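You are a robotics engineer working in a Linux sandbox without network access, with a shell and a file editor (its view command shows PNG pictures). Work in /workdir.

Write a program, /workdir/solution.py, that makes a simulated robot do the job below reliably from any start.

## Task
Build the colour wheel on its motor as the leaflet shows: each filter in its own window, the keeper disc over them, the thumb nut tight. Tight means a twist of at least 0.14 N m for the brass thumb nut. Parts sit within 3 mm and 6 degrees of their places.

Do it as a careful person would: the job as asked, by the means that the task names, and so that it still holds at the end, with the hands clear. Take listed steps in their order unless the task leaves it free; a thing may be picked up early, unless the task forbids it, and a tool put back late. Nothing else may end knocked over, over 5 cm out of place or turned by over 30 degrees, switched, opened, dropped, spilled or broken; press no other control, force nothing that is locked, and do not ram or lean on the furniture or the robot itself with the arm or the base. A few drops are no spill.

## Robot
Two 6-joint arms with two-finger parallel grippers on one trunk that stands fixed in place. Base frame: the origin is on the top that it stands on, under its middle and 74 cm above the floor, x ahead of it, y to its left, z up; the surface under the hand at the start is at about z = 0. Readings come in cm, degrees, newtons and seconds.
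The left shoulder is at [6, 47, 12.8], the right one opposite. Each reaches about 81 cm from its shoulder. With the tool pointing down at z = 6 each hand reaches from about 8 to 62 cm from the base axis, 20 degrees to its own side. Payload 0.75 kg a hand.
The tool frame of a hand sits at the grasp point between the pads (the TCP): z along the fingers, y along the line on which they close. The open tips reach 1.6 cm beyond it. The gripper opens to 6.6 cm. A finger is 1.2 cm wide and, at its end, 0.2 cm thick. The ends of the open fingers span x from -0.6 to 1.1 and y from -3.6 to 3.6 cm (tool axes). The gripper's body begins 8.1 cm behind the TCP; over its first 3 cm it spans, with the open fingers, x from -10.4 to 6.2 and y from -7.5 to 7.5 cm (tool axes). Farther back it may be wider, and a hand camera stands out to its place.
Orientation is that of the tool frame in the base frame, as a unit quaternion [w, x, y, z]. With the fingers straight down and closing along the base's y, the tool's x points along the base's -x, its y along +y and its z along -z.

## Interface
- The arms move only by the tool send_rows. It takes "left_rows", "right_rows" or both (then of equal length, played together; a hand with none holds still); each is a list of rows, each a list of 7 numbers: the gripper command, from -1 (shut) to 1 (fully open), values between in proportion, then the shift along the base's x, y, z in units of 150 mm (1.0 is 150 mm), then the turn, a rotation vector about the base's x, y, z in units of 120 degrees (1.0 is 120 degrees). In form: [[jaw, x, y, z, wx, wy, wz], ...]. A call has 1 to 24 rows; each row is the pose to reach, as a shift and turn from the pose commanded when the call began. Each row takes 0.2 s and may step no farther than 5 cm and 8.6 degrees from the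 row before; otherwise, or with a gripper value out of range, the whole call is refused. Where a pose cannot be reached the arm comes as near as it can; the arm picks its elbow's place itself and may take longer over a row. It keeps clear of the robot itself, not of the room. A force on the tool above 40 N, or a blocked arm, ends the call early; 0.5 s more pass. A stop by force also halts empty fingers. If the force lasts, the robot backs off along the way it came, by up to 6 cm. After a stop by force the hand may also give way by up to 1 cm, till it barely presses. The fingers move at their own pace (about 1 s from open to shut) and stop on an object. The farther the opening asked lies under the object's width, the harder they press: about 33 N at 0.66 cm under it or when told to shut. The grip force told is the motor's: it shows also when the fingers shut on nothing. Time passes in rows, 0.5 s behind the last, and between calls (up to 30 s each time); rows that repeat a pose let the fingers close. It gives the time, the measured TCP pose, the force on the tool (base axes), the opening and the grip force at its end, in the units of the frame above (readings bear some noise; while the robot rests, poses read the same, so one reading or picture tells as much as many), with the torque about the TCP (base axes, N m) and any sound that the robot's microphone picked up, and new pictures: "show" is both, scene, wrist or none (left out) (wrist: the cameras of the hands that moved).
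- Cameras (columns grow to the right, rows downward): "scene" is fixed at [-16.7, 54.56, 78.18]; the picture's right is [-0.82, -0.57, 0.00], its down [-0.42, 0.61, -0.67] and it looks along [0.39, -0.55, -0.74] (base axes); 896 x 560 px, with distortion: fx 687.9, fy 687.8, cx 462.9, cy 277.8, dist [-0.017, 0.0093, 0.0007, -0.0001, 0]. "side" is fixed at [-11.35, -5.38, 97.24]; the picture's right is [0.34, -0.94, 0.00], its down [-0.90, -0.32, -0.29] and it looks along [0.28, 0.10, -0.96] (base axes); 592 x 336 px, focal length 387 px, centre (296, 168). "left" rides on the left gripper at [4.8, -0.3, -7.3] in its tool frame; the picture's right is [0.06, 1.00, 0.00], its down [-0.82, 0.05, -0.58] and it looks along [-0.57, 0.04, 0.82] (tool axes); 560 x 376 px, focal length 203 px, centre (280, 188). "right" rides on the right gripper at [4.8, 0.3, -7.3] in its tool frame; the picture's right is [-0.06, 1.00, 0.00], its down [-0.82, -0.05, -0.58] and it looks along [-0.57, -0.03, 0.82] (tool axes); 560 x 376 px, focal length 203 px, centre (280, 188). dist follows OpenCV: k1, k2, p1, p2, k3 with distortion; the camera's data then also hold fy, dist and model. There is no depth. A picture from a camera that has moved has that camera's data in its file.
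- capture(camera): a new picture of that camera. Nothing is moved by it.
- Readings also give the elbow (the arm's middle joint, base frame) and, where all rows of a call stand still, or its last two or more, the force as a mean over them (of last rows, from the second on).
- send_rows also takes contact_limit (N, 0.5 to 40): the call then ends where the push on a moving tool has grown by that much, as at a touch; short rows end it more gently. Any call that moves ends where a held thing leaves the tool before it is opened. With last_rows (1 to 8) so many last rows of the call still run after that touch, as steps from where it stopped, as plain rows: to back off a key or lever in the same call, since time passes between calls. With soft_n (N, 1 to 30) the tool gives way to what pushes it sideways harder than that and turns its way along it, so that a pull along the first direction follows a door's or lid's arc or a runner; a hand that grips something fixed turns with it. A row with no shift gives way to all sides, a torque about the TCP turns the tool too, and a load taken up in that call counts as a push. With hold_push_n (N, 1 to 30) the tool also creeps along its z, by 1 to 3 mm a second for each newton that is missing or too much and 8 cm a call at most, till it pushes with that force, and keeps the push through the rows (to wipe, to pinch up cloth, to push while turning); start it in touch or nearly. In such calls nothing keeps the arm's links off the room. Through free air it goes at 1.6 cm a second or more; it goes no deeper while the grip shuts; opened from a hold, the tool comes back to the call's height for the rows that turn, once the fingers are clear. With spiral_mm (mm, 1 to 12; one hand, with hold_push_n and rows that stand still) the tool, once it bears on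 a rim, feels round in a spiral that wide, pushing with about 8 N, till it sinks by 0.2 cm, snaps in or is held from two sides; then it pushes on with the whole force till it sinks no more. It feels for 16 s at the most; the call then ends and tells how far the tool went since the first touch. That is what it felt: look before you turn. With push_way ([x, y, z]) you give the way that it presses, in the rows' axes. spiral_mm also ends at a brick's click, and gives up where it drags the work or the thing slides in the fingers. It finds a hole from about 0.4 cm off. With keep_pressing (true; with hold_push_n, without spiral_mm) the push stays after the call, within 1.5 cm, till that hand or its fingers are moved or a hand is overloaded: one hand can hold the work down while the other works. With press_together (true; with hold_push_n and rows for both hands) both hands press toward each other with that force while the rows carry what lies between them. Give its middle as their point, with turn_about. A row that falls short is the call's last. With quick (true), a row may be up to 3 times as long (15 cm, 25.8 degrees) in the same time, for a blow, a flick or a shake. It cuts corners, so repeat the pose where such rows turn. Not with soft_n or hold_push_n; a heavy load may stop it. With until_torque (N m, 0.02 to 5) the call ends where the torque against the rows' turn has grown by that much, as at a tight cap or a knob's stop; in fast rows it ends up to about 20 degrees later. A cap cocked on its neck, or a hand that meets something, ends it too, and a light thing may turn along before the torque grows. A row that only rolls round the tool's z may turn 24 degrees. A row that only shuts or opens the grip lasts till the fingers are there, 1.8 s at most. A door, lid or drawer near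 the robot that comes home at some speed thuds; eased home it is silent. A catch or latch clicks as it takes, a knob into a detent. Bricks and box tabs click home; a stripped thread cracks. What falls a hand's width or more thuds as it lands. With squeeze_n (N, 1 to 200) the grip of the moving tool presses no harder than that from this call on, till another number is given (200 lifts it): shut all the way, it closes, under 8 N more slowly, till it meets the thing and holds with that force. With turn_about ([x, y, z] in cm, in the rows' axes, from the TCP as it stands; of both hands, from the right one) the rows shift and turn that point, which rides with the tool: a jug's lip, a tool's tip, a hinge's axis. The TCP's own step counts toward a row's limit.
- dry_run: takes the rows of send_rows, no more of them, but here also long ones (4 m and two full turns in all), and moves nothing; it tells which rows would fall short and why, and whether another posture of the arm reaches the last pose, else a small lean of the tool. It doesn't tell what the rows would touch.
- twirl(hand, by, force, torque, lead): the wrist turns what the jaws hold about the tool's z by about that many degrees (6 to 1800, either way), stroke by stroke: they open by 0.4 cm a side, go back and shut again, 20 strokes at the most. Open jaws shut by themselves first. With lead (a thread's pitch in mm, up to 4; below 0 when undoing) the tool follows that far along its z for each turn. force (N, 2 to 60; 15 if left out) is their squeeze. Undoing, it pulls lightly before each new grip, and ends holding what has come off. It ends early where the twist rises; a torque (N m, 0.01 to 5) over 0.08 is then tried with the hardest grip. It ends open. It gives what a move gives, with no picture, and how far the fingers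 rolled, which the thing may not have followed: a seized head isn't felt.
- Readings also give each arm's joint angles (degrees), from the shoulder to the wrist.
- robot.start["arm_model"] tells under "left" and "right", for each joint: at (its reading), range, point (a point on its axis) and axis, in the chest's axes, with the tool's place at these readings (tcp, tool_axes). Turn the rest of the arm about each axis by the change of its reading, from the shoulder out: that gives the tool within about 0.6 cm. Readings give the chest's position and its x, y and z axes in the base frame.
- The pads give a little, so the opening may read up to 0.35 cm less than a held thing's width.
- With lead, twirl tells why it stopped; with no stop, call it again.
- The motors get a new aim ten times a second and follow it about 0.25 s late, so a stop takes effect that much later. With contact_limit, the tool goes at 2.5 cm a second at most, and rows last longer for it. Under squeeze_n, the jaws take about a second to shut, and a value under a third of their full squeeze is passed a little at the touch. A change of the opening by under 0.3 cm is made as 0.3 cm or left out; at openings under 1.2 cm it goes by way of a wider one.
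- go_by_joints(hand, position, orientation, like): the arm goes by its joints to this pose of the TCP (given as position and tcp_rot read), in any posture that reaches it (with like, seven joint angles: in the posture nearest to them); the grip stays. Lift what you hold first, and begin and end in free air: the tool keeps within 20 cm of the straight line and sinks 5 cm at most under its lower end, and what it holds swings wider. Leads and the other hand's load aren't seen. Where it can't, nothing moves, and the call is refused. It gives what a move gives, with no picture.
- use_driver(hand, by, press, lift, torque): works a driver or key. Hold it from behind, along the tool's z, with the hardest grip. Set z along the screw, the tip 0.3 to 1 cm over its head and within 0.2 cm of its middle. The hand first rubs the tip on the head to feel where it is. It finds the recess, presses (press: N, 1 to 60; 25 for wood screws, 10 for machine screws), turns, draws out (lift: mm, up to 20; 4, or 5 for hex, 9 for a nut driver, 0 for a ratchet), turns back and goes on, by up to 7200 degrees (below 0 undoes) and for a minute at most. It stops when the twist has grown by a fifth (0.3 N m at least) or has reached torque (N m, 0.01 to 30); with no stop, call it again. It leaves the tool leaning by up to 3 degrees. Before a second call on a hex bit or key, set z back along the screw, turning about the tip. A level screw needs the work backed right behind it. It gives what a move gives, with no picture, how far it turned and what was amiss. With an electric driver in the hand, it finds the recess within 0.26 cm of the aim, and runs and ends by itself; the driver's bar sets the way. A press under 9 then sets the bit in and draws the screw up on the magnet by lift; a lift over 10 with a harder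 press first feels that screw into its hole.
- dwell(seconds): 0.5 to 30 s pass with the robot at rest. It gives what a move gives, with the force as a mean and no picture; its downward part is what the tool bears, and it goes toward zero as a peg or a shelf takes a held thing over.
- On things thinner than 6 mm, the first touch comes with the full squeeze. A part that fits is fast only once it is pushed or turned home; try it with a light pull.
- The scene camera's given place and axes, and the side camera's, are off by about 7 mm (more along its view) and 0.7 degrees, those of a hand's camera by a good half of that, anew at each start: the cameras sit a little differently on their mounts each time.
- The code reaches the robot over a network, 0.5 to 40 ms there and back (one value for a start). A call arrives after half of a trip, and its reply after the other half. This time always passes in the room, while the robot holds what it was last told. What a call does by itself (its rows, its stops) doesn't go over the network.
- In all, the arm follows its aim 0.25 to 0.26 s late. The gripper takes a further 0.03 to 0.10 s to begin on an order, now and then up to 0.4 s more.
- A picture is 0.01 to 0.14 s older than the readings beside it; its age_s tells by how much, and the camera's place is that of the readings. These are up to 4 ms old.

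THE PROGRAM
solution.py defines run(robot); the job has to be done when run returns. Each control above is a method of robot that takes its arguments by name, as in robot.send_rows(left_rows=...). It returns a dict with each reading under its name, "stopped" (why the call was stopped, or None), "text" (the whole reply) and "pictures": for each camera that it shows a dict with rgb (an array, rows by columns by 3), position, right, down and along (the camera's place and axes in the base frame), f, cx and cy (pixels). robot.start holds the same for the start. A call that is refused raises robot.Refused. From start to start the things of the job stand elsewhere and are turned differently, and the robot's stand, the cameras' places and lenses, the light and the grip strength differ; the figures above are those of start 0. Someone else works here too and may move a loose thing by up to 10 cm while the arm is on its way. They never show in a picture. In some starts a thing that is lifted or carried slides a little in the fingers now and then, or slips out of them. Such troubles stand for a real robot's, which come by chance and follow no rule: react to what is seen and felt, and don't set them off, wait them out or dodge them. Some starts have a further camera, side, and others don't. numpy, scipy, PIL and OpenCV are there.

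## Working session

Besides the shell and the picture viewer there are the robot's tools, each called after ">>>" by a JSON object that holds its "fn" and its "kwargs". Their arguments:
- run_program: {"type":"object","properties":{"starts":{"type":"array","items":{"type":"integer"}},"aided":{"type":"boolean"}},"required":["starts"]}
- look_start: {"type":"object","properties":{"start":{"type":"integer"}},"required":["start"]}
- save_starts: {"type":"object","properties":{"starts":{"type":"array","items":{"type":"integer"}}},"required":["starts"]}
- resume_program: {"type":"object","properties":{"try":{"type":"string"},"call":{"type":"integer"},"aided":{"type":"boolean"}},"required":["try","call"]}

Start 0 reads:
time_s: 0.0
left_position: [34.87, 5.09, 21.57]
left_tcp_rot: [-0.005, 0.003, 1.0, 0.007]
left_contact_force: [0.1, -0.8, -0.1]
left_ft_torque: [0.03, -0.02, 0.03]
left_width: 6.59
left_grasp_force: 0.0
left_joint angles: [55.4, 35.5, 0.0, 39.4, 0.0, 106.1, 55.1]
left_elbow: [18.61, 28.71, 33.78]
right_position: [33.23, -25.26, 21.84]
right_tcp_rot: [-0.005, -0.002, 1.0, -0.005]
right_contact_force: [0.6, 0.0, -0.3]
right_ft_torque: [0.03, -0.02, -0.03]
right_width: 6.59
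right_grasp_force: 0.0
right_joint angles: [38.6, -1.5, 0.0, 93.7, -0.1, 88.7, 38.4]
right_elbow: [10.01, -43.8, 43.0]
chest position: [-0.0, 0.01, 12.81]
chest axes: [[1.0, 0.0, 0.0], [0.0, 1.0, 0.0], [0.0, 0.0, 1.0]]
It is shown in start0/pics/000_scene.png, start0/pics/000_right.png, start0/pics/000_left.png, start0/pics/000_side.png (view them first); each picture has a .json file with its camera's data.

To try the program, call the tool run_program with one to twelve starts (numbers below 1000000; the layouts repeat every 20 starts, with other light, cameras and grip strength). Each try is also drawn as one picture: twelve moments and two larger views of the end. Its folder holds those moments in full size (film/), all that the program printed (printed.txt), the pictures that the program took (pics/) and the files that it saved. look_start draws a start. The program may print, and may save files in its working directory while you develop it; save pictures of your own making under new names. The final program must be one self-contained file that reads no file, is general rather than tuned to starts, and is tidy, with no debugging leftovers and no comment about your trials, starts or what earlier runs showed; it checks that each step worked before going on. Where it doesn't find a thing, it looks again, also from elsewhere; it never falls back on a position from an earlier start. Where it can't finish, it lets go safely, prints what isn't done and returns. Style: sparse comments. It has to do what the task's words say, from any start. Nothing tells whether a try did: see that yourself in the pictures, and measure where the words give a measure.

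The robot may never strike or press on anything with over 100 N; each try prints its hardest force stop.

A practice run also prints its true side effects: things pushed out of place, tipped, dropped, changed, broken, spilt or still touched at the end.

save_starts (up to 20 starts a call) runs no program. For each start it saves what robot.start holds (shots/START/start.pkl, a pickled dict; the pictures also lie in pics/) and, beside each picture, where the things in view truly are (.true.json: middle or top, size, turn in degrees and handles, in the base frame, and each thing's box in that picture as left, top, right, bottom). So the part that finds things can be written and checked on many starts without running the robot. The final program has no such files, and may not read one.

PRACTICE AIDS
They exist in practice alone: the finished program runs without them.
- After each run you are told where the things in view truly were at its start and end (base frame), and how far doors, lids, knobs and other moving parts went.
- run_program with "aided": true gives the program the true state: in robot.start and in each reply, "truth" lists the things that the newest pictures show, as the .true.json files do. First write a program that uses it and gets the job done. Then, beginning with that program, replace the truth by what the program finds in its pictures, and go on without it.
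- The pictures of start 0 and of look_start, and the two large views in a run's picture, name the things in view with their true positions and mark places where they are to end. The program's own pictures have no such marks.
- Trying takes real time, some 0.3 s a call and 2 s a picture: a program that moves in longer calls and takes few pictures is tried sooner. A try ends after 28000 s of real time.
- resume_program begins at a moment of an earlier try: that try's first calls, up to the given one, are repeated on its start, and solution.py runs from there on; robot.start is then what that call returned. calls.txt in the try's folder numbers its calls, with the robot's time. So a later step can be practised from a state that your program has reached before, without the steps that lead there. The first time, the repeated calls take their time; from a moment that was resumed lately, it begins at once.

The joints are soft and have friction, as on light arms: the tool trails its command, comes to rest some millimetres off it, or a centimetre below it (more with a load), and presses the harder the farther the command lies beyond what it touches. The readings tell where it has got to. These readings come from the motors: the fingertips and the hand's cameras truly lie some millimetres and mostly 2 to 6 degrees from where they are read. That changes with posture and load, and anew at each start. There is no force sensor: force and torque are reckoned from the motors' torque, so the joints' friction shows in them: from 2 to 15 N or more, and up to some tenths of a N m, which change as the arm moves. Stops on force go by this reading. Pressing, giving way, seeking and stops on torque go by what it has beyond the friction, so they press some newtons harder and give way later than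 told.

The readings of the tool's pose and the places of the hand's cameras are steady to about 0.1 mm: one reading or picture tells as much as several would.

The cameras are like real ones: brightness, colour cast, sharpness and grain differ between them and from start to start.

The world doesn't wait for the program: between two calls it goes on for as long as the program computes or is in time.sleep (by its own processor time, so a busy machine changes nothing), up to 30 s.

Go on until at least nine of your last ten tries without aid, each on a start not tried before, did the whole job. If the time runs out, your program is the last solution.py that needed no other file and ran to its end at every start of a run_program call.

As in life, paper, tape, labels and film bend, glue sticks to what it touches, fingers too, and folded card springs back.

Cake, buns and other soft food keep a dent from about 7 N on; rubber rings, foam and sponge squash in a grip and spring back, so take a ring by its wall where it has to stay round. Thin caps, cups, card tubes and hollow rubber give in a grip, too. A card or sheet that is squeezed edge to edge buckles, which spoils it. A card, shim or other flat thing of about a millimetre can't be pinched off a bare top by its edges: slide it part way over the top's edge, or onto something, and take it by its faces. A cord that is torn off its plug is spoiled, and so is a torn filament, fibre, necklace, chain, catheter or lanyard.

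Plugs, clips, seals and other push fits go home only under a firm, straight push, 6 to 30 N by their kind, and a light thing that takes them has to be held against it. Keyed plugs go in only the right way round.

```bash
cd /workdir; ls -laR . | head -50; for f in start0/pics/*.json; do echo $f; cat $f; echo; done; nproc; free -g; python3 -c "import cv2, numpy, scipy, sys; print(cv2.__version__, numpy.__version__, scipy.__version__, sys.version)"
```

```text
.:
total 16
drwxr-xr-x  4 agent agent 4096 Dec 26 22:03 .
drwxr-xr-x 22 root  root  4096 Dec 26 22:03 ..
drwxr-xr-x  2 agent agent 4096 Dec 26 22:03 pics
drwxr-xr-x  3 agent agent 4096 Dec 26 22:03 start0

./pics:
total 8
drwxr-xr-x 2 agent agent 4096 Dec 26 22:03 .
drwxr-xr-x 4 agent agent 4096 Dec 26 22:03 ..

./start0:
total 12
drwxr-xr-x 3 agent agent 4096 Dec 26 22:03 .
drwxr-xr-x 4 agent agent 4096 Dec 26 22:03 ..
drwxr-xr-x 2 agent agent 4096 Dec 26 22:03 pics

./start0/pics:
total 1636
drwxr-xr-x 2 agent agent   4096 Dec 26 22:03 .
drwxr-xr-x 3 agent agent   4096 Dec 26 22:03 ..
-rw-r--r-- 1 agent agent    191 Jan  1  1970 000_left.json
-rw-r--r-- 1 agent agent 338187 Jan  1  1970 000_left.png
-rw-r--r-- 1 agent agent    197 Jan  1  1970 000_right.json
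-rw-r--r-- 1 agent agent 247803 Jan  1  1970 000_right.png
-rw-r--r-- 1 agent agent    270 Jan  1  1970 000_scene.json
-rw-r--r-- 1 agent agent 688788 Jan  1  1970 000_scene.png
-rw-r--r-- 1 agent agent    194 Jan  1  1970 000_side.json
-rw-r--r-- 1 agent agent 366520 Jan  1  1970 000_side.png
start0/pics/000_left.json
{"position": [30.19, 4.68, 28.92], "right": [-0.0531, 0.9985, 0.0154], "down": [0.823, 0.035, 0.567], "along": [0.5656, 0.0427, -0.8236], "f": 202.6, "cx": 280.0, "cy": 188.0, "age_s": 0.043}
start0/pics/000_right.json
{"position": [28.5, -24.91, 29.17], "right": [0.0578, 0.9983, -0.0103], "down": [0.8228, -0.0418, 0.5668], "along": [0.5654, -0.0412, -0.8238], "f": 202.6, "cx": 280.0, "cy": 188.0, "age_s": 0.032}
start0/pics/000_scene.json
{"position": [-16.7, 54.56, 78.18], "right": [-0.8192, -0.5735, 0.0], "down": [-0.425, 0.6071, -0.6715], "along": [0.3851, -0.55, -0.741], "f": 687.9, "cx": 462.9, "cy": 277.8, "fy": 687.8, "dist": [-0.017, 0.0093, 0.0007, -0.0001, 0], "model": "radial", "age_s": 0.051}
start0/pics/000_side.json
{"position": [-11.35, -5.38, 97.24], "right": [0.3357, -0.942, 0.0], "down": [-0.9007, -0.321, -0.2928], "along": [0.2758, 0.0983, -0.9562], "f": 387.1, "cx": 296.0, "cy": 168.0, "age_s": 0.058}
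2
               total        used        free      shared  buff/cache   available
Mem:               3           0           3           0           0           3
Swap:              0           0           0
4.12.0 2.3.5 1.16.1 3.13.15 (main, Aug  5 2026, 12:25:43) [GCC 15.3.0]
```

View /workdir/start0/pics/000_scene.png

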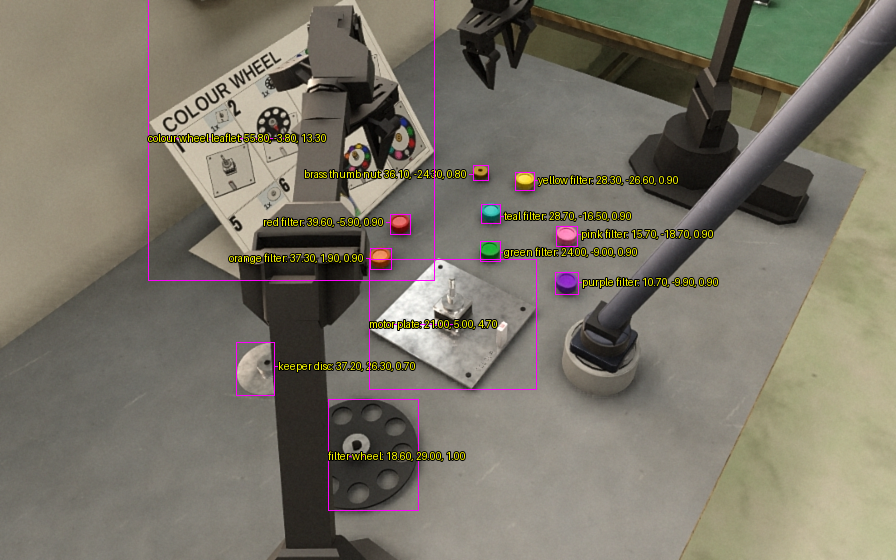

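View /workdir/start0/pics/000_right.png

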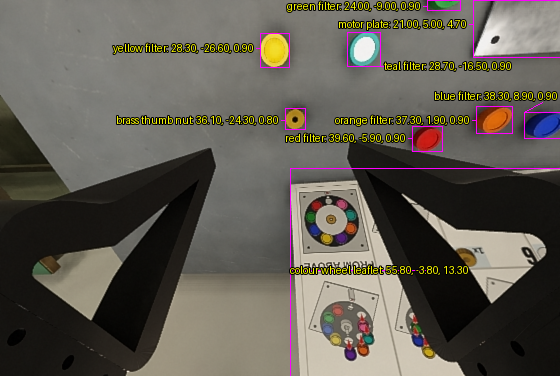

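View /workdir/start0/pics/000_left.png

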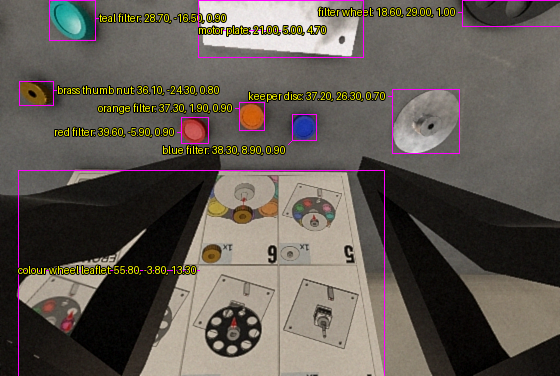

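View /workdir/start0/pics/000_side.png

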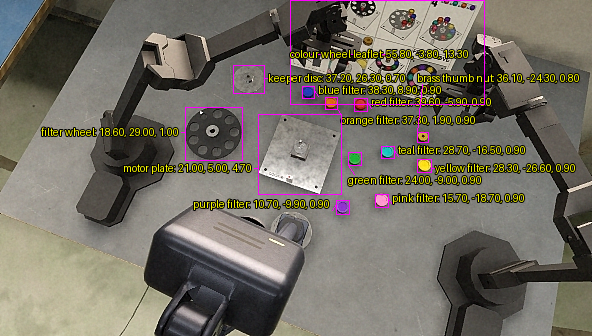

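>>> {"fn": "save_starts", "kwargs": {"starts": [0,1,2,3,4,5,6,7,8,9,10,11,12,13,14,15,16,17,18,19]}}

```text
shots/0: start.pkl, pics/000_scene.true.json, pics/000_right.true.json, pics/000_left.true.json, pics/000_side.true.json
shots/1: start.pkl, pics/000_scene.true.json, pics/000_right.true.json, pics/000_left.true.json, pics/000_side.true.json
shots/2: start.pkl, pics/000_scene.true.json, pics/000_right.true.json, pics/000_left.true.json, pics/000_side.true.json
shots/3: start.pkl, pics/000_scene.true.json, pics/000_right.true.json, pics/000_left.true.json, pics/000_side.true.json
shots/4: start.pkl, pics/000_scene.true.json, pics/000_right.true.json, pics/000_left.true.json, pics/000_side.true.json
shots/5: start.pkl, pics/000_scene.true.json, pics/000_right.true.json, pics/000_left.true.json, pics/000_side.true.json
shots/6: start.pkl, pics/000_scene.true.json, pics/000_right.true.json, pics/000_left.true.json, pics/000_side.true.json
shots/7: start.pkl, pics/000_scene.true.json, pics/000_right.true.json, pics/000_left.true.json, pics/000_side.true.json
shots/8: start.pkl, pics/000_scene.true.json, pics/000_right.true.json, pics/000_left.true.json, pics/000_side.true.json
shots/9: start.pkl, pics/000_scene.true.json, pics/000_right.true.json, pics/000_left.true.json, pics/000_side.true.json
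shots/10: start.pkl, pics/000_scene.true.json, pics/000_right.true.json, pics/000_left.true.json, pics/000_side.true.json
shots/11: start.pkl, pics/000_scene.true.json, pics/000_right.true.json, pics/000_left.true.json, pics/000_side.true.json
shots/12: start.pkl, pics/000_scene.true.json, pics/000_right.true.json, pics/000_left.true.json, pics/000_side.true.json
shots/13: start.pkl, pics/000_scene.true.json, pics/000_right.true.json, pics/000_left.true.json, pics/000_side.true.json
shots/14: start.pkl, pics/000_scene.true.json, pics/000_right.true.json, pics/000_left.true.json, pics/000_side.true.json
shots/15: start.pkl, pics/000_scene.true.json, pics/000_right.true.json, pics/000_left.true.json, pics/000_side.true.json
shots/16: start.pkl, pics/000_scene.true.json, pics/000_right.true.json, pics/000_left.true.json, pics/000_side.true.json
shots/17: start.pkl, pics/000_scene.true.json, pics/000_right.true.json, pics/000_left.true.json, pics/000_side.true.json
shots/18: start.pkl, pics/000_scene.true.json, pics/000_right.true.json, pics/000_left.true.json, pics/000_side.true.json
shots/19: start.pkl, pics/000_scene.true.json, pics/000_right.true.json, pics/000_left.true.json, pics/000_side.true.json
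```

>>> {"fn": "look_start", "kwargs": {"start": 1}}

```text
time_s: 0.0
left_position: [28.79, -0.31, 21.57]
left_tcp_rot: [-0.004, 0.003, 1.0, 0.008]
left_contact_force: [0.2, -1.5, 1.6]
left_ft_torque: [0.05, -0.01, 0.03]
left_width: 6.6
left_grasp_force: 0.1
left_joint angles: [64.2, 43.7, 0.0, 24.4, 0.1, 112.9, 64.0]
left_elbow: [16.89, 24.48, 30.4]
right_position: [31.71, -27.27, 32.66]
right_tcp_rot: [-0.004, -0.002, 1.0, -0.004]
right_contact_force: [0.5, -0.4, 0.0]
right_ft_torque: [0.02, -0.05, 0.0]
right_width: 6.6
right_grasp_force: 0.0
right_joint angles: [37.5, -3.3, 0.0, 74.8, -0.1, 109.3, 37.3]
right_elbow: [9.4, -44.39, 43.09]
chest position: [0.01, -0.02, 12.79]
chest axes: [[1.0, 0.0004, 0.0], [-0.0004, 1.0, 0.0], [0.0, 0.0, 1.0]]
pictures: runs/002_start1/pics/000_scene.png, runs/002_start1/pics/000_right.png, runs/002_start1/pics/000_left.png, runs/002_start1/pics/000_side.png
```

```bash
cd /workdir; ls -R shots/0 runs; cat shots/0/pics/000_scene.true.json; echo; python3 -c "
import pickle, pprint
s=pickle.load(open('shots/0/start.pkl','rb'))
for k,v in s.items():
    if k=='pictures':
        for c,p in v.items():
            print(c,{a:(b if a!='rgb' else b.shape) for a,b in p.items()})
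    else: print(k, repr(v))
"
```

```text
runs:
002_start1

runs/002_start1:
pics

runs/002_start1/pics:
000_left.json
000_left.png
000_right.json
000_right.png
000_scene.json
000_scene.png
000_side.json
000_side.png

shots/0:
pics
start.pkl

shots/0/pics:
000_left.json
000_left.png
000_left.true.json
000_right.json
000_right.png
000_right.true.json
000_scene.json
000_scene.png
000_scene.true.json
000_side.json
000_side.png
000_side.true.json
{"time_s": 0.0, "things": [{"name": "filter wheel", "centre": [18.6, 29.0, 1.0], "size": [15.1, 15.1, 2.0], "yaw": 142.0, "tilt": 0, "foot_top_z": [0.0, 2.0], "box": [328, 399, 418, 510]}, {"name": "red filter", "centre": [39.6, -5.9, 0.9], "size": [3.2, 3.2, 1.8], "yaw": -25.0, "tilt": 0, "foot_top_z": [0.0, 1.8], "box": [390, 214, 410, 234]}, {"name": "green filter", "centre": [24.0, -9.0, 0.9], "size": [3.2, 3.2, 1.8], "yaw": -131.0, "tilt": 0, "foot_top_z": [0.0, 1.8], "box": [480, 241, 500, 261]}, {"name": "blue filter", "centre": [38.3, 8.9, 0.9], "size": [3.2, 3.2, 1.8], "yaw": -57.0, "tilt": 0, "foot_top_z": [0.0, 1.8]}, {"name": "yellow filter", "centre": [28.3, -26.6, 0.9], "size": [3.2, 3.2, 1.8], "yaw": -161.0, "tilt": 0, "foot_top_z": [0.0, 1.8], "box": [515, 172, 534, 190]}, {"name": "purple filter", "centre": [10.7, -9.9, 0.9], "size": [3.2, 3.2, 1.8], "yaw": 168.0, "tilt": 0, "foot_top_z": [0.0, 1.8], "box": [555, 272, 578, 294]}, {"name": "orange filter", "centre": [37.3, 1.9, 0.9], "size": [3.2, 3.2, 1.8], "yaw": -56.0, "tilt": 0, "foot_top_z": [0.0, 1.8], "box": [370, 248, 391, 269]}, {"name": "teal filter", "centre": [28.7, -16.5, 0.9], "size": [3.2, 3.2, 1.8], "yaw": 21.0, "tilt": 0, "foot_top_z": [0.0, 1.8], "box": [481, 204, 500, 223]}, {"name": "pink filter", "centre": [15.7, -18.7, 0.9], "size": [3.2, 3.2,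 1.8], "yaw": 103.0, "tilt": 0, "foot_top_z": [0.0, 1.8], "box": [556, 226, 577, 246]}, {"name": "keeper disc", "centre": [37.2, 26.3, 0.7], "size": [8.9, 8.9, 1.4], "yaw": -12.0, "tilt": 0, "foot_top_z": [0.0, 1.4], "box": [236, 342, 274, 395]}, {"name": "brass thumb nut", "centre": [36.1, -24.3, 0.8], "size": [2.6, 2.6, 1.5], "yaw": 69.0, "tilt": 0, "foot_top_z": [0.0, 1.5], "box": [473, 165, 488, 180]}, {"name": "motor plate", "centre": [21.0, 5.0, 4.7], "size": [17.0, 18.0, 9.4], "yaw": -90.0, "tilt": 0, "foot_top_z": [0.0, 9.4], "box": [369, 259, 536, 389]}, {"name": "colour wheel leaflet", "centre": [55.8, -3.8, 13.3], "size": [42.0, 19.3, 26.5], "yaw": -88.0, "tilt": 0, "foot_top_z": [0.0, 26.5], "box": [148, -5, 434, 280]}]}
stopped None
text 'time_s: 0.0\nleft_position: [34.87, 5.09, 21.57]\nleft_tcp_rot: [-0.005, 0.003, 1.0, 0.007]\nleft_contact_force: [0.1, -0.8, -0.1]\nleft_ft_torque: [0.03, -0.02, 0.03]\nleft_width: 6.59\nleft_grasp_force: 0.0\nleft_joint angles: [55.4, 35.5, 0.0, 39.4, 0.0, 106.1, 55.1]\nleft_elbow: [18.61, 28.71, 33.78]\nright_position: [33.23, -25.26, 21.84]\nright_tcp_rot: [-0.005, -0.002, 1.0, -0.005]\nright_contact_force: [0.6, 0.0, -0.3]\nright_ft_torque: [0.03, -0.02, -0.03]\nright_width: 6.59\nright_grasp_force: 0.0\nright_joint angles: [38.6, -1.5, 0.0, 93.7, -0.1, 88.7, 38.4]\nright_elbow: [10.01, -43.8, 43.0]\nchest position: [-0.0, 0.01, 12.81]\nchest axes: [[1.0, 0.0, 0.0], [0.0, 1.0, 0.0], [0.0, 0.0, 1.0]]'
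time_s 0.0
left_position [34.87, 5.09, 21.57]
left_tcp_rot [-0.005, 0.003, 1.0, 0.007]
left_contact_force [0.1, -0.8, -0.1]
left_ft_torque [0.03, -0.02, 0.03]
left_width 6.59
left_grasp_force 0.0
left_joint angles [55.4, 35.5, 0.0, 39.4, 0.0, 106.1, 55.1]
left_elbow [18.61, 28.71, 33.78]
right_position [33.23, -25.26, 21.84]
right_tcp_rot [-0.005, -0.002, 1.0, -0.005]
right_contact_force [0.6, 0.0, -0.3]
right_ft_torque [0.03, -0.02, -0.03]
right_width 6.59
right_grasp_force 0.0
right_joint angles [38.6, -1.5, 0.0, 93.7, -0.1, 88.7, 38.4]
right_elbow [10.01, -43.8, 43.0]
chest position [-0.0, 0.01, 12.81]
chest axes [[1.0, 0.0, 0.0], [0.0, 1.0, 0.0], [0.0, 0.0, 1.0]]
scene {'position': array([-16.7 ,  54.56,  78.18]), 'right': array([-0.8192, -0.5735,  0.    ]), 'down': array([-0.425 ,  0.6071, -0.6715]), 'along': array([ 0.3851, -0.55  , -0.741 ]), 'f': 687.9, 'cx': 462.9, 'cy': 277.8, 'fy': 687.8, 'dist': array([-0.017 ,  0.0093,  0.0007, -0.0001,  0.    ]), 'model': 'radial', 'age_s': 0.051, 'rgb': (560, 896, 3)}
right {'position': array([ 28.5 , -24.91,  29.17]), 'right': array([ 0.0578,  0.9983, -0.0103]), 'down': array([ 0.8228, -0.0418,  0.5668]), 'along': array([ 0.5654, -0.0412, -0.8238]), 'f': 202.6, 'cx': 280.0, 'cy': 188.0, 'age_s': 0.032, 'rgb': (376, 560, 3)}
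left {'position': array([30.19,  4.68, 28.92]), 'right': array([-0.0531,  0.9985,  0.0154]), 'down': array([0.823, 0.035, 0.567]), 'along': array([ 0.5656,  0.0427, -0.8236]), 'f': 202.6, 'cx': 280.0, 'cy': 188.0, 'age_s': 0.043, 'rgb': (376, 560, 3)}
side {'position': array([-11.35,  -5.38,  97.24]), 'right': array([ 0.3357, -0.942 ,  0.    ]), 'down': array([-0.9007, -0.321 , -0.2928]), 'along': array([ 0.2758,  0.0983, -0.9562]), 'f': 387.1, 'cx': 296.0, 'cy': 168.0, 'age_s': 0.058, 'rgb': (336, 592, 3)}
arm_model {'left': {'at': [55.42, 35.54, 0.0, 39.37, 0.03, 106.13, 55.12], 'range': [[-175.0, 175.0], [-104.0, 70.0], [0.0, 0.0], [2.0, 178.0], [-175.0, 175.0], [-105.0, 126.0], [-175.0, 175.0]], 'point': [[6.0, 47.0, -4.8], [6.0, 47.0, 0.0], [6.0, 47.0, 0.0], [18.65, 28.65, 20.95], [29.61, 12.75, 26.16], [35.09, 4.81, 28.76], [34.98, 4.96, 18.29]], 'axis': [[0.0, 0.0, -1.0], [0.8233, 0.5676, 0.0], [0.0, 0.0, 0.0], [0.8233, 0.5676, 0.0], [-0.548, 0.7949, -0.2603], [0.8234, 0.5675, -0.0004], [0.0107, -0.0148, 0.9998]], 'slides': [False, False, False, False, False, False, False], 'tcp': [34.88, 5.1, 8.79], 'tool_axes': [[-0.9999, 0.0044, 0.01], [0.0046, 0.9999, 0.0147], [-0.0099, 0.0148, -0.9998]]}, 'right': {'at': [38.64, -1.55, 0.0, 93.74, -0.06, 88.65, 38.36], 'range': [[-175.0, 175.0], [-104.0, 70.0], [0.0, 0.0], [2.0, 178.0], [-175.0, 175.0], [-105.0, 126.0], [-175.0, 175.0]], 'point': [[6.0, -47.0, -4.8], [6.0, -47.0, 0.0], [6.0, -47.0, 0.0], [10.02, -43.79, 30.15], [25.63, -31.31, 29.39], [33.43, -25.07, 29.01], [33.32, -25.17, 18.53]], 'axis': [[0.0, 0.0, 1.0], [-0.6244, 0.7811, 0.0], [0.0, 0.0, 0.0], [-0.6244, 0.7811, 0.0], [0.7805, 0.624, -0.0382], [-0.6245, 0.781, -0.001], [-0.0108, -0.0099, -0.9999]], 'slides': [False, False, False, False, False, False, False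], 'tcp': [33.22, -25.27, 9.03], 'tool_axes': [[-0.9999, -0.0042, 0.0101], [-0.0043, 0.9999, -0.0099], [-0.0101, -0.0099, -0.9999]]}}
```

View /workdir/runs/002_start1/pics/000_scene.png

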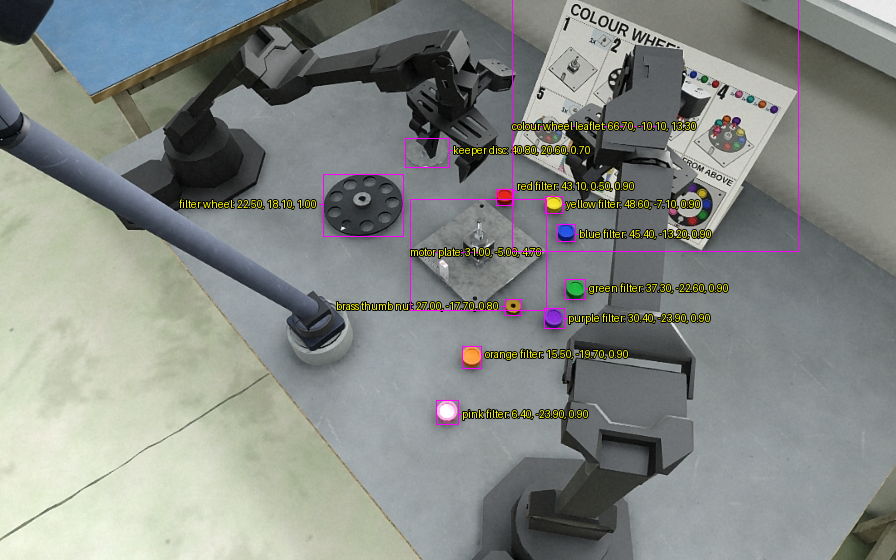

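```bash
cd /workdir; mkdir -p dev; cat > dev/ov.py <<'E'
import pickle, json, glob, cv2, numpy as np
ims=[]
for i in range(20):
    s=pickle.load(open(f'shots/{i}/start.pkl','rb'))
    th={}
    for f in glob.glob(f'shots/{i}/pics/*.true.json'):
        for t in json.load(open(f))['things']: th[t['name']]=t
    print(i, list(s['pictures']), s['pictures']['scene']['position'], s['pictures']['scene']['f'], s['pictures']['scene']['rgb'].shape, s['pictures']['left']['f'],s['pictures']['left']['rgb'].shape, s['left_position'], s['right_position'], s['arm_model']['left']['point'][0])
    for n,t in th.items():
        print('    ',n,t['centre'],t['size'],t['yaw'])
    ims.append(cv2.resize(s['pictures']['scene']['rgb'][:,:,::-1],(896,560)))
for k in range(5):
    cv2.imwrite(f'dev/ov{k}.png',np.vstack([np.hstack(ims[4*k:4*k+2]),np.hstack(ims[4*k+2:4*k+4])]))
E
python3 dev/ov.py
```

```text
0 ['scene', 'right', 'left', 'side'] [-16.7   54.56  78.18] 687.9 (560, 896, 3) 202.6 (376, 560, 3) [34.87, 5.09, 21.57] [33.23, -25.26, 21.84] [6.0, 47.0, -4.8]
     filter wheel [18.6, 29.0, 1.0] [15.1, 15.1, 2.0] 142.0
     red filter [39.6, -5.9, 0.9] [3.2, 3.2, 1.8] -25.0
     green filter [24.0, -9.0, 0.9] [3.2, 3.2, 1.8] -131.0
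     blue filter [38.3, 8.9, 0.9] [3.2, 3.2, 1.8] -57.0
     yellow filter [28.3, -26.6, 0.9] [3.2, 3.2, 1.8] -161.0
     purple filter [10.7, -9.9, 0.9] [3.2, 3.2, 1.8] 168.0
     orange filter [37.3, 1.9, 0.9] [3.2, 3.2, 1.8] -56.0
     teal filter [28.7, -16.5, 0.9] [3.2, 3.2, 1.8] 21.0
     pink filter [15.7, -18.7, 0.9] [3.2, 3.2, 1.8] 103.0
     keeper disc [37.2, 26.3, 0.7] [8.9, 8.9, 1.4] -12.0
     brass thumb nut [36.1, -24.3, 0.8] [2.6, 2.6, 1.5] 69.0
     motor plate [21.0, 5.0, 4.7] [17.0, 18.0, 9.4] -90.0
     colour wheel leaflet [55.8, -3.8, 13.3] [42.0, 19.3, 26.5] -88.0
1 ['scene', 'right', 'left', 'side'] [-13.73 -50.14  89.33] 600.5 (560, 896, 3) 202.6 (376, 560, 3) [28.79, -0.31, 21.57] [31.71, -27.27, 32.66] [6.0, 47.0, -4.8]
     filter wheel [22.5, 18.1, 1.0] [15.1, 15.1, 2.0] -71.0
     red filter [43.1, 0.5, 0.9] [3.2, 3.2, 1.8] -5.0
     green filter [37.3, -22.6, 0.9] [3.2, 3.2, 1.8] 149.0
     blue filter [45.4, -13.2, 0.9] [3.2, 3.2, 1.8] 54.0
     yellow filter [48.6, -7.1, 0.9] [3.2, 3.2, 1.8] -103.0
     purple filter [30.4, -23.9, 0.9] [3.2, 3.2, 1.8] -11.0
     orange filter [15.5, -19.7, 0.9] [3.2, 3.2, 1.8] 91.0
     teal filter [25.6, -32.9, 0.9] [3.2, 3.2, 1.8] -178.0
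     pink filter [6.4, -23.9, 0.9] [3.2, 3.2, 1.8] -180.0
     keeper disc [40.8, 20.6, 0.7] [8.9, 8.9, 1.4] 27.0
     brass thumb nut [27.0, -17.7, 0.8] [2.6, 2.6, 1.5] -133.0
     motor plate [31.0, -5.0, 4.7] [17.0, 18.0, 9.4] -90.0
     colour wheel leaflet [66.7, -10.1, 13.3] [42.0, 19.3, 26.5] -80.0
2 ['scene', 'right', 'left', 'side'] [-39.18 -59.04  71.67] 718.0 (560, 896, 3) 202.6 (376, 560, 3) [35.17, 2.78, 21.36] [31.65, -32.74, 31.28] [6.0, 47.0, -4.8]
     filter wheel [29.1, 28.2, 1.0] [15.1, 15.1, 2.0] -38.0
     red filter [3.6, -28.0, 0.9] [3.2, 3.2, 1.8] 25.0
     green filter [1.6, -19.2, 0.9] [3.2, 3.2, 1.8] 120.0
     blue filter [47.1, -33.9, 0.9] [3.2, 3.2, 1.8] 71.0
     yellow filter [36.9, -17.1, 0.9] [3.2, 3.2, 1.8] -85.0
     purple filter [29.4, -12.5, 0.9] [3.2, 3.2, 1.8] 111.0
     orange filter [30.7, -26.0, 0.9] [3.2, 3.2, 1.8] 17.0
     teal filter [44.2, -18.5, 0.9] [3.2, 3.2, 1.8] -65.0
     pink filter [19.1, -15.1, 0.9] [3.2, 3.2, 1.8] -177.0
     keeper disc [42.6, 9.2, 0.7] [8.9, 8.9, 1.4] 36.0
     brass thumb nut [22.2, -22.5, 0.8] [2.6, 2.6, 1.5] -69.0
     motor plate [26.0, 0.0, 4.7] [17.0, 18.0, 9.4] -90.0
     colour wheel leaflet [62.9, -9.9, 13.3] [42.0, 19.3, 26.5] -94.0
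3 ['scene', 'right', 'left', 'side'] [-44.32 -67.7   67.75] 658.8 (560, 896, 3) 202.6 (376, 560, 3) [39.55, 46.95, 24.0] [31.69, -48.38, 24.57] [6.0, 47.0, -4.8]
     filter wheel [3.0, 28.3, 1.0] [15.1, 15.1, 2.0] -81.0
     red filter [16.4, -26.7, 0.9] [3.2, 3.2, 1.8] -36.0
     green filter [25.6, -12.4, 0.9] [3.2, 3.2, 1.8] 171.0
     blue filter [31.5, -10.8, 0.9] [3.2, 3.2, 1.8] 160.0
     yellow filter [27.4, -23.1, 0.9] [3.2, 3.2, 1.8] 24.0
     purple filter [12.0, -18.1, 0.9] [3.2, 3.2, 1.8] -27.0
     orange filter [21.5, -20.1, 0.9] [3.2, 3.2, 1.8] 124.0
     teal filter [29.1, 10.3, 0.9] [3.2, 3.2, 1.8] 157.0
     pink filter [39.6, -32.3, 0.9] [3.2, 3.2, 1.8] -130.0
     keeper disc [25.2, 22.1, 0.7] [8.9, 8.9, 1.4] 98.0
     brass thumb nut [16.1, -32.3, 0.8] [2.6, 2.6, 1.5] 119.0
4 ['scene', 'right', 'left', 'side'] [ -4.62  79.68 105.9 ] 753.6 (560, 896, 3) 202.6 (376, 560, 3) [28.78, -0.79, 21.6] [32.71, -26.03, 27.64] [6.0, 47.0, -4.8]
     filter wheel [23.3, 26.3, 1.0] [15.1, 15.1, 2.0] -82.0
     red filter [42.9, -13.1, 0.9] [3.2, 3.2, 1.8] 91.0
     green filter [20.8, -21.9, 0.9] [3.2, 3.2, 1.8] -135.0
     blue filter [26.5, -9.4, 0.9] [3.2, 3.2, 1.8] 9.0
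     yellow filter [3.6, -11.3, 0.9] [3.2, 3.2, 1.8] -176.0
     purple filter [31.5, -10.1, 0.9] [3.2, 3.2, 1.8] 0.0
     orange filter [30.9, -24.6, 0.9] [3.2, 3.2, 1.8] -68.0
     teal filter [4.6, -27.3, 0.9] [3.2, 3.2, 1.8] 158.0
     pink filter [28.2, -16.9, 0.9] [3.2, 3.2, 1.8] 127.0
     keeper disc [39.7, 12.6, 0.7] [8.9, 8.9, 1.4] 133.0
     brass thumb nut [47.1, -18.0, 0.8] [2.6, 2.6, 1.5] 17.0
     motor plate [21.0, 5.0, 4.7] [17.0, 18.0, 9.4] -90.0
     colour wheel leaflet [58.2, 9.0, 13.3] [42.0, 19.3, 26.5] -90.0
5 ['scene', 'right', 'left', 'side'] [-29.63 -48.37  67.86] 638.0 (560, 896, 3) 202.6 (376, 560, 3) [34.67, 6.26, 24.01] [29.32, -19.73, 29.43] [6.0, 47.0, -4.8]
     filter wheel [27.8, 32.4, 1.0] [15.1, 15.1, 2.0] 140.0
     red filter [15.2, -33.6, 0.9] [3.2, 3.2, 1.8] -45.0
     green filter [23.4, -20.1, 0.9] [3.2, 3.2, 1.8] 11.0
     blue filter [31.3, -15.0, 0.9] [3.2, 3.2, 1.8] 135.0
     yellow filter [1.0, -21.6, 0.9] [3.2, 3.2, 1.8] -121.0
     purple filter [12.3, -22.9, 0.9] [3.2, 3.2, 1.8] 101.0
     orange filter [33.9, 17.8, 0.9] [3.2, 3.2, 1.8] -126.0
     teal filter [23.7, -15.0, 0.9] [3.2, 3.2, 1.8] -87.0
     pink filter [28.6, -25.2, 0.9] [3.2, 3.2, 1.8] -173.0
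     keeper disc [36.8, 6.5, 0.7] [8.9, 8.9, 1.4] 73.0
     brass thumb nut [38.9, -18.8, 0.8] [2.6, 2.6, 1.5] 6.0
     colour wheel leaflet [54.0, 12.3, 13.3] [42.0, 19.3, 26.5] -90.0
     motor plate [21.0, 5.0, 4.7] [17.0, 18.0, 9.4] -90.0
6 ['scene', 'right', 'left', 'side'] [-15.91  73.72 110.93] 753.6 (560, 896, 3) 202.6 (376, 560, 3) [33.97, 8.96, 21.6] [29.17, -19.94, 27.28] [6.0, 47.0, -4.8]
     filter wheel [26.8, 27.8, 1.0] [15.1, 15.1, 2.0] -98.0
     red filter [31.8, -15.8, 0.9] [3.2, 3.2, 1.8] -162.0
     green filter [52.3, -28.5, 0.9] [3.2, 3.2, 1.8] -153.0
     blue filter [44.4, -16.2, 0.9] [3.2, 3.2, 1.8] -9.0
     yellow filter [21.9, -7.3, 0.9] [3.2, 3.2, 1.8] 33.0
     purple filter [15.5, -25.6, 0.9] [3.2, 3.2, 1.8] 121.0
     orange filter [49.3, 8.8, 0.9] [3.2, 3.2, 1.8] 154.0
     teal filter [28.3, -8.1, 0.9] [3.2, 3.2, 1.8] 34.0
     pink filter [25.9, -23.7, 0.9] [3.2, 3.2, 1.8] -100.0
     keeper disc [47.2, -7.3, 0.7] [8.9, 8.9, 1.4] -7.0
     brass thumb nut [7.3, -13.3, 0.8] [2.6, 2.6, 1.5] 103.0
     motor plate [31.0, 5.0, 4.7] [17.0, 18.0, 9.4] -90.0
     colour wheel leaflet [65.9, 5.3, 13.3] [42.0, 19.3, 26.5] -88.0
7 ['scene', 'right', 'left', 'side'] [-34.76 -51.04  67.74] 753.6 (560, 896, 3) 202.6 (376, 560, 3) [28.85, 0.52, 21.61] [33.01, -32.74, 28.27] [6.0, 47.0, -4.8]
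     filter wheel [13.8, 28.0, 1.0] [15.1, 15.1, 2.0] -63.0
     red filter [21.3, -20.2, 0.9] [3.2, 3.2, 1.8] -7.0
     green filter [10.1, -24.7, 0.9] [3.2, 3.2, 1.8] 97.0
     blue filter [29.8, -20.2, 0.9] [3.2, 3.2, 1.8] -46.0
     yellow filter [43.4, 1.9, 0.9] [3.2, 3.2, 1.8] 69.0
     purple filter [35.1, -32.9, 0.9] [3.2, 3.2, 1.8] -175.0
     orange filter [23.2, -14.8, 0.9] [3.2, 3.2, 1.8] 158.0
     teal filter [41.4, -13.1, 0.9] [3.2, 3.2, 1.8] 19.0
     pink filter [39.1, -6.9, 0.9] [3.2, 3.2, 1.8] -73.0
     keeper disc [39.6, 24.9, 0.7] [8.9, 8.9, 1.4] -141.0
     brass thumb nut [24.2, -36.2, 0.8] [2.6, 2.6, 1.5] 38.0
     motor plate [26.0, 0.0, 4.7] [17.0, 18.0, 9.4] -90.0
     colour wheel leaflet [58.7, -4.5, 13.3] [42.0, 19.3, 26.5] -92.0
8 ['scene', 'right', 'left', 'side'] [-29.05  48.09  79.53] 711.2 (560, 896, 3) 202.6 (376, 560, 3) [34.07, 8.99, 21.66] [37.55, -18.12, 21.73] [6.0, 47.0, -4.8]
     filter wheel [21.0, 34.1, 1.0] [15.1, 15.1, 2.0] 13.0
     red filter [25.9, -30.8, 0.9] [3.2, 3.2, 1.8] 90.0
     green filter [3.9, -9.1, 0.9] [3.2, 3.2, 1.8] 128.0
     blue filter [44.5, -4.6, 0.9] [3.2, 3.2, 1.8] -82.0
     yellow filter [15.3, -15.4, 0.9] [3.2, 3.2, 1.8] -92.0
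     purple filter [41.5, -23.0, 0.9] [3.2, 3.2, 1.8] -178.0
     orange filter [43.4, 3.0, 0.9] [3.2, 3.2, 1.8] -115.0
     teal filter [29.7, -24.1, 0.9] [3.2, 3.2, 1.8] 89.0
     pink filter [20.2, -11.7, 0.9] [3.2, 3.2, 1.8] 176.0
     keeper disc [43.9, 14.9, 0.7] [8.9, 8.9, 1.4] -24.0
     brass thumb nut [25.7, -18.9, 0.8] [2.6, 2.6, 1.5] -122.0
     motor plate [26.0, 5.0, 4.7] [17.0, 18.0, 9.4] -90.0
     colour wheel leaflet [63.5, 6.8, 13.3] [42.0, 19.3, 26.5] -86.0
9 ['scene', 'right', 'left', 'side'] [ -15.68 -114.66  119.59] 753.6 (560, 896, 3) 202.6 (376, 560, 3) [31.83, 15.14, 21.76] [33.43, -11.16, 25.91] [6.0, 47.0, -4.8]
     filter wheel [22.2, 36.2, 1.0] [15.1, 15.1, 2.0] -176.0
     red filter [16.5, -30.5, 0.9] [3.2, 3.2, 1.8] -109.0
     green filter [46.4, -5.5, 0.9] [3.2, 3.2, 1.8] -14.0
     blue filter [35.2, -24.0, 0.9] [3.2, 3.2, 1.8] 154.0
     yellow filter [26.2, 17.4, 0.9] [3.2, 3.2, 1.8] -14.0
     purple filter [13.9, -3.7, 0.9] [3.2, 3.2, 1.8] -14.0
     orange filter [47.2, 11.1, 0.9] [3.2, 3.2, 1.8] 6.0
     teal filter [47.5, -14.9, 0.9] [3.2, 3.2, 1.8] 105.0
     pink filter [34.7, -13.8, 0.9] [3.2, 3.2, 1.8] -67.0
     keeper disc [39.8, 28.3, 0.7] [8.9, 8.9, 1.4] 18.0
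     brass thumb nut [29.8, -21.8, 0.8] [2.6, 2.6, 1.5] 66.0
     motor plate [31.0, 5.0, 4.7] [17.0, 18.0, 9.4] -90.0
     colour wheel leaflet [66.6, 2.8, 13.3] [42.0, 19.3, 26.5] -82.0
10 ['scene', 'right', 'left', 'side'] [ 56.41 -57.03  76.99] 541.3 (560, 896, 3) 202.6 (376, 560, 3) [34.43, 7.33, 21.65] [31.14, -16.56, 28.67] [6.0, 47.0, -4.8]
     filter wheel [21.8, 25.8, 1.0] [15.1, 15.1, 2.0] -59.0
     red filter [39.0, -20.4, 0.9] [3.2, 3.2, 1.8] 29.0
     green filter [31.4, -12.6, 0.9] [3.2, 3.2, 1.8] -112.0
     blue filter [26.8, -22.8, 0.9] [3.2, 3.2, 1.8] 70.0
     yellow filter [12.6, -14.9, 0.9] [3.2, 3.2, 1.8] -157.0
     purple filter [42.4, -6.0, 0.9] [3.2, 3.2, 1.8] -10.0
     orange filter [51.9, -24.4, 0.9] [3.2, 3.2, 1.8] 102.0
     teal filter [44.7, -31.1, 0.9] [3.2, 3.2, 1.8] 53.0
     pink filter [50.4, -16.3, 0.9] [3.2, 3.2, 1.8] 150.0
     keeper disc [44.6, 19.3, 0.7] [8.9, 8.9, 1.4] 149.0
     brass thumb nut [40.8, 6.1, 0.8] [2.6, 2.6, 1.5] -24.0
     motor plate [26.0, 0.0, 4.7] [17.0, 18.0, 9.4] -90.0
     colour wheel leaflet [65.3, -2.4, 13.3] [42.0, 19.3, 26.5] -90.0
11 ['scene', 'right', 'left', 'side'] [-26.29 -52.05 117.17] 753.6 (560, 896, 3) 202.6 (376, 560, 3) [34.4, 7.56, 21.64] [34.59, -23.37, 21.85] [6.0, 47.0, -4.8]
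     filter wheel [25.2, 34.8, 1.0] [15.1, 15.1, 2.0] -107.0
     red filter [33.4, -16.7, 0.9] [3.2, 3.2, 1.8] 70.0
     green filter [23.4, -30.7, 0.9] [3.2, 3.2, 1.8] 14.0
     blue filter [29.2, -24.9, 0.9] [3.2, 3.2, 1.8] 179.0
     yellow filter [44.4, 7.1, 0.9] [3.2, 3.2, 1.8] -69.0
     purple filter [41.2, -12.5, 0.9] [3.2, 3.2, 1.8] -101.0
     orange filter [48.9, -25.9, 0.9] [3.2, 3.2, 1.8] -131.0
     teal filter [37.8, -30.7, 0.9] [3.2, 3.2, 1.8] 7.0
     pink filter [49.1, -6.4, 0.9] [3.2, 3.2, 1.8] 74.0
     keeper disc [50.2, 16.8, 0.7] [8.9, 8.9, 1.4] 15.0
     brass thumb nut [15.9, -10.5, 0.8] [2.6, 2.6, 1.5] -30.0
     motor plate [31.0, 5.0, 4.7] [17.0, 18.0, 9.4] -90.0
     colour wheel leaflet [69.1, 5.7, 13.3] [42.0, 19.3, 26.5] -91.0
12 ['scene', 'right', 'left', 'side'] [71.88 98.86 83.31] 753.6 (560, 896, 3) 202.6 (376, 560, 3) [34.96, 4.46, 21.6] [36.08, -20.83, 21.75] [6.0, 47.0, -4.8]
     filter wheel [29.7, 26.9, 1.0] [15.1, 15.1, 2.0] -169.0
     red filter [29.4, -13.5, 0.9] [3.2, 3.2, 1.8] 10.0
     green filter [42.7, -12.9, 0.9] [3.2, 3.2, 1.8] 34.0
     blue filter [45.5, 17.5, 0.9] [3.2, 3.2, 1.8] 52.0
     yellow filter [30.6, -21.5, 0.9] [3.2, 3.2, 1.8] 17.0
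     purple filter [52.2, -30.4, 0.9] [3.2, 3.2, 1.8] -172.0
     orange filter [45.4, 1.7, 0.9] [3.2, 3.2, 1.8] 121.0
     teal filter [11.3, -23.5, 0.9] [3.2, 3.2, 1.8] -9.0
     pink filter [31.4, -28.1, 0.9] [3.2, 3.2, 1.8] -143.0
     keeper disc [47.7, 29.3, 0.7] [8.9, 8.9, 1.4] 132.0
     brass thumb nut [39.5, -20.8, 0.8] [2.6, 2.6, 1.5] -128.0
     motor plate [31.0, 5.0, 4.7] [17.0, 18.0, 9.4] -90.0
     colour wheel leaflet [65.3, -1.5, 13.3] [42.0, 19.3, 26.5] -88.0
13 ['scene', 'right', 'left', 'side'] [ -28.41 -121.6   113.69] 753.6 (560, 896, 3) 202.6 (376, 560, 3) [34.71, 6.27, 21.65] [29.91, -18.86, 27.65] [6.0, 47.0, -4.8]
     filter wheel [20.0, 23.8, 1.0] [15.1, 15.1, 2.0] 2.0
     red filter [34.3, -24.7, 0.9] [3.2, 3.2, 1.8] 65.0
     green filter [50.9, -17.6, 0.9] [3.2, 3.2, 1.8] -140.0
     blue filter [21.1, -35.2, 0.9] [3.2, 3.2, 1.8] 67.0
     yellow filter [18.1, -9.4, 0.9] [3.2, 3.2, 1.8] 163.0
     purple filter [49.0, -11.2, 0.9] [3.2, 3.2, 1.8] 117.0
     orange filter [41.3, -7.2, 0.9] [3.2, 3.2, 1.8] 79.0
     teal filter [15.4, -17.8, 0.9] [3.2, 3.2, 1.8] -107.0
     pink filter [43.2, -23.2, 0.9] [3.2, 3.2, 1.8] 85.0
     keeper disc [36.8, 27.6, 0.7] [8.9, 8.9, 1.4] 77.0
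     brass thumb nut [7.4, -5.7, 0.8] [2.6, 2.6, 1.5] 148.0
     motor plate [31.0, 5.0, 4.7] [17.0, 18.0, 9.4] -90.0
     colour wheel leaflet [67.9, -7.2, 13.3] [42.0, 19.3, 26.5] -95.0
14 ['scene', 'right', 'left', 'side'] [58.98 58.23 74.22] 641.5 (560, 896, 3) 202.6 (376, 560, 3) [28.46, 4.56, 27.04] [31.01, -28.03, 29.02] [6.0, 47.0, -4.8]
     filter wheel [12.9, 25.4, 1.0] [15.1, 15.1, 2.0] -167.0
     red filter [49.5, -6.4, 0.9] [3.2, 3.2, 1.8] -156.0
     green filter [31.3, -24.9, 0.9] [3.2, 3.2, 1.8] -59.0
     blue filter [37.7, 18.4, 0.9] [3.2, 3.2, 1.8] -143.0
     yellow filter [37.7, -10.9, 0.9] [3.2, 3.2, 1.8] 34.0
     purple filter [49.8, 15.2, 0.9] [3.2, 3.2, 1.8] 119.0
     orange filter [46.1, -17.3, 0.9] [3.2, 3.2, 1.8] -63.0
     teal filter [21.9, -6.8, 0.9] [3.2, 3.2, 1.8] -7.0
     pink filter [38.1, -31.1, 0.9] [3.2, 3.2, 1.8] -69.0
     keeper disc [30.1, 31.1, 0.7] [8.9, 8.9, 1.4] -103.0
     brass thumb nut [8.2, -14.3, 0.8] [2.6, 2.6, 1.5] -130.0
     motor plate [31.0, 5.0, 4.7] [17.0, 18.0, 9.4] -90.0
     colour wheel leaflet [66.2, -3.9, 13.3] [42.0, 19.3, 26.5] -84.0
15 ['scene', 'right', 'left', 'side'] [-22.4   74.26 108.37] 753.6 (560, 896, 3) 202.6 (376, 560, 3) [33.11, 11.96, 21.68] [31.22, -16.43, 24.21] [6.0, 47.0, -4.8]
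     filter wheel [23.7, 37.8, 1.0] [15.1, 15.1, 2.0] 177.0
     red filter [51.2, 11.1, 0.9] [3.2, 3.2, 1.8] -28.0
     green filter [34.4, -15.2, 0.9] [3.2, 3.2, 1.8] -114.0
     blue filter [8.8, 5.1, 0.9] [3.2, 3.2, 1.8] -73.0
     yellow filter [49.4, 1.5, 0.9] [3.2, 3.2, 1.8] 52.0
     purple filter [36.6, -7.3, 0.9] [3.2, 3.2, 1.8] -10.0
     orange filter [25.8, -20.3, 0.9] [3.2, 3.2, 1.8] -47.0
     teal filter [18.2, -9.0, 0.9] [3.2, 3.2, 1.8] -101.0
     pink filter [36.8, -21.8, 0.9] [3.2, 3.2, 1.8] -147.0
     keeper disc [43.8, 26.8, 0.7] [8.9, 8.9, 1.4] 78.0
     brass thumb nut [44.1, -4.3, 0.8] [2.6, 2.6, 1.5] 84.0
     motor plate [31.0, 10.0, 4.7] [17.0, 18.0, 9.4] -90.0
     colour wheel leaflet [65.1, 5.9, 13.3] [42.0, 19.3, 26.5] -90.0
16 ['scene', 'right', 'left', 'side'] [-47.52 -70.55 150.11] 753.6 (560, 896, 3) 202.6 (376, 560, 3) [37.3, 18.63, 21.74] [33.3, -11.64, 21.72] [6.0, 47.0, -4.8]
     filter wheel [13.1, 23.7, 1.0] [15.1, 15.1, 2.0] 92.0
     red filter [10.8, -26.5, 0.9] [3.2, 3.2, 1.8] -160.0
     green filter [23.0, -10.7, 0.9] [3.2, 3.2, 1.8] -70.0
     blue filter [34.2, -8.5, 0.9] [3.2, 3.2, 1.8] -144.0
     yellow filter [48.2, -15.6, 0.9] [3.2, 3.2, 1.8] 42.0
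     purple filter [50.8, -24.6, 0.9] [3.2, 3.2, 1.8] 105.0
     orange filter [49.8, 10.6, 0.9] [3.2, 3.2, 1.8] -41.0
     teal filter [45.0, -5.2, 0.9] [3.2, 3.2, 1.8] -3.0
     pink filter [9.4, -15.7, 0.9] [3.2, 3.2, 1.8] -78.0
     keeper disc [43.9, 32.7, 0.7] [8.9, 8.9, 1.4] 50.0
     brass thumb nut [12.1, 4.2, 0.8] [2.6, 2.6, 1.5] 27.0
     motor plate [31.0, 5.0, 4.7] [17.0, 18.0, 9.4] -90.0
     colour wheel leaflet [68.1, 4.7, 13.3] [42.0, 19.3, 26.5] -92.0
17 ['scene', 'right', 'left', 'side'] [ 0.39 61.91 90.78] 603.7 (560, 896, 3) 202.6 (376, 560, 3) [39.56, 47.11, 24.03] [34.4, -40.5, 24.57] [6.0, 47.0, -4.8]
     filter wheel [7.6, 22.9, 1.0] [15.1, 15.1, 2.0] 76.0
     red filter [31.8, -13.5, 0.9] [3.2, 3.2, 1.8] -119.0
     green filter [46.0, -19.0, 0.9] [3.2, 3.2, 1.8] -151.0
     blue filter [7.0, -18.4, 0.9] [3.2, 3.2, 1.8] 7.0
     yellow filter [22.4, -16.7, 0.9] [3.2, 3.2, 1.8] -165.0
     purple filter [41.2, 9.6, 0.9] [3.2, 3.2, 1.8] -105.0
     orange filter [37.9, -19.6, 0.9] [3.2, 3.2, 1.8] -145.0
     teal filter [-0.3, -22.3, 0.9] [3.2, 3.2, 1.8] 103.0
     pink filter [25.2, -25.7, 0.9] [3.2, 3.2, 1.8] 138.0
     keeper disc [24.3, 17.2, 0.7] [8.9, 8.9, 1.4] -90.0
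     brass thumb nut [28.7, -37.9, 0.8] [2.6, 2.6, 1.5] -100.0
     colour wheel leaflet [56.8, 10.1, 13.3] [42.0, 19.3, 26.5] -96.0
18 ['scene', 'right', 'left', 'side'] [-38.1  125.57 120.39] 753.6 (560, 896, 3) 202.6 (376, 560, 3) [39.58, 47.06, 23.56] [30.92, -42.76, 24.2] [6.0, 47.0, -4.8]
     filter wheel [10.6, 27.6, 1.0] [15.1, 15.1, 2.0] 152.0
     red filter [18.2, -36.2, 0.9] [3.2, 3.2, 1.8] -115.0
     green filter [14.3, -25.2, 0.9] [3.2, 3.2, 1.8] 173.0
     blue filter [9.8, -19.3, 0.9] [3.2, 3.2, 1.8] 81.0
     yellow filter [35.5, -34.9, 0.9] [3.2, 3.2, 1.8] 22.0
     purple filter [14.0, 11.3, 0.9] [3.2, 3.2, 1.8] 176.0
     orange filter [26.7, -24.3, 0.9] [3.2, 3.2, 1.8] 78.0
     teal filter [8.1, -29.6, 0.9] [3.2, 3.2, 1.8] -137.0
     pink filter [34.1, -18.4, 0.9] [3.2, 3.2, 1.8] 89.0
     keeper disc [37.9, -8.8, 0.7] [8.9, 8.9, 1.4] -66.0
     brass thumb nut [41.4, -28.6, 0.8] [2.6, 2.6, 1.5] -127.0
     colour wheel leaflet [57.3, -18.0, 13.3] [42.0, 19.3, 26.5] -96.0
19 ['scene', 'right', 'left', 'side'] [-27.24 -45.73  78.16] 621.2 (560, 896, 3) 202.6 (376, 560, 3) [33.07, 12.13, 21.72] [31.55, -15.73, 21.77] [6.0, 47.0, -4.8]
     filter wheel [8.2, 26.3, 1.0] [15.1, 15.1, 2.0] 136.0
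     red filter [26.9, -30.5, 0.9] [3.2, 3.2, 1.8] 180.0
     green filter [5.6, -23.9, 0.9] [3.2, 3.2, 1.8] -53.0
     blue filter [27.4, 18.0, 0.9] [3.2, 3.2, 1.8] -176.0
     yellow filter [28.8, -10.1, 0.9] [3.2, 3.2, 1.8] -115.0
     purple filter [30.8, -16.2, 0.9] [3.2, 3.2, 1.8] -136.0
     orange filter [32.6, 24.8, 0.9] [3.2, 3.2, 1.8] 174.0
     teal filter [2.2, 10.2, 0.9] [3.2, 3.2, 1.8] 26.0
     pink filter [15.6, -10.3, 0.9] [3.2, 3.2, 1.8] -56.0
     keeper disc [34.3, 4.6, 0.7] [8.9, 8.9, 1.4] -76.0
     brass thumb nut [38.5, -7.7, 0.8] [2.6, 2.6, 1.5] -135.0
     colour wheel leaflet [52.5, -0.4, 13.3] [42.0, 19.3, 26.5] -92.0
     motor plate [16.0, 5.0, 4.7] [17.0, 18.0, 9.4] -90.0
```

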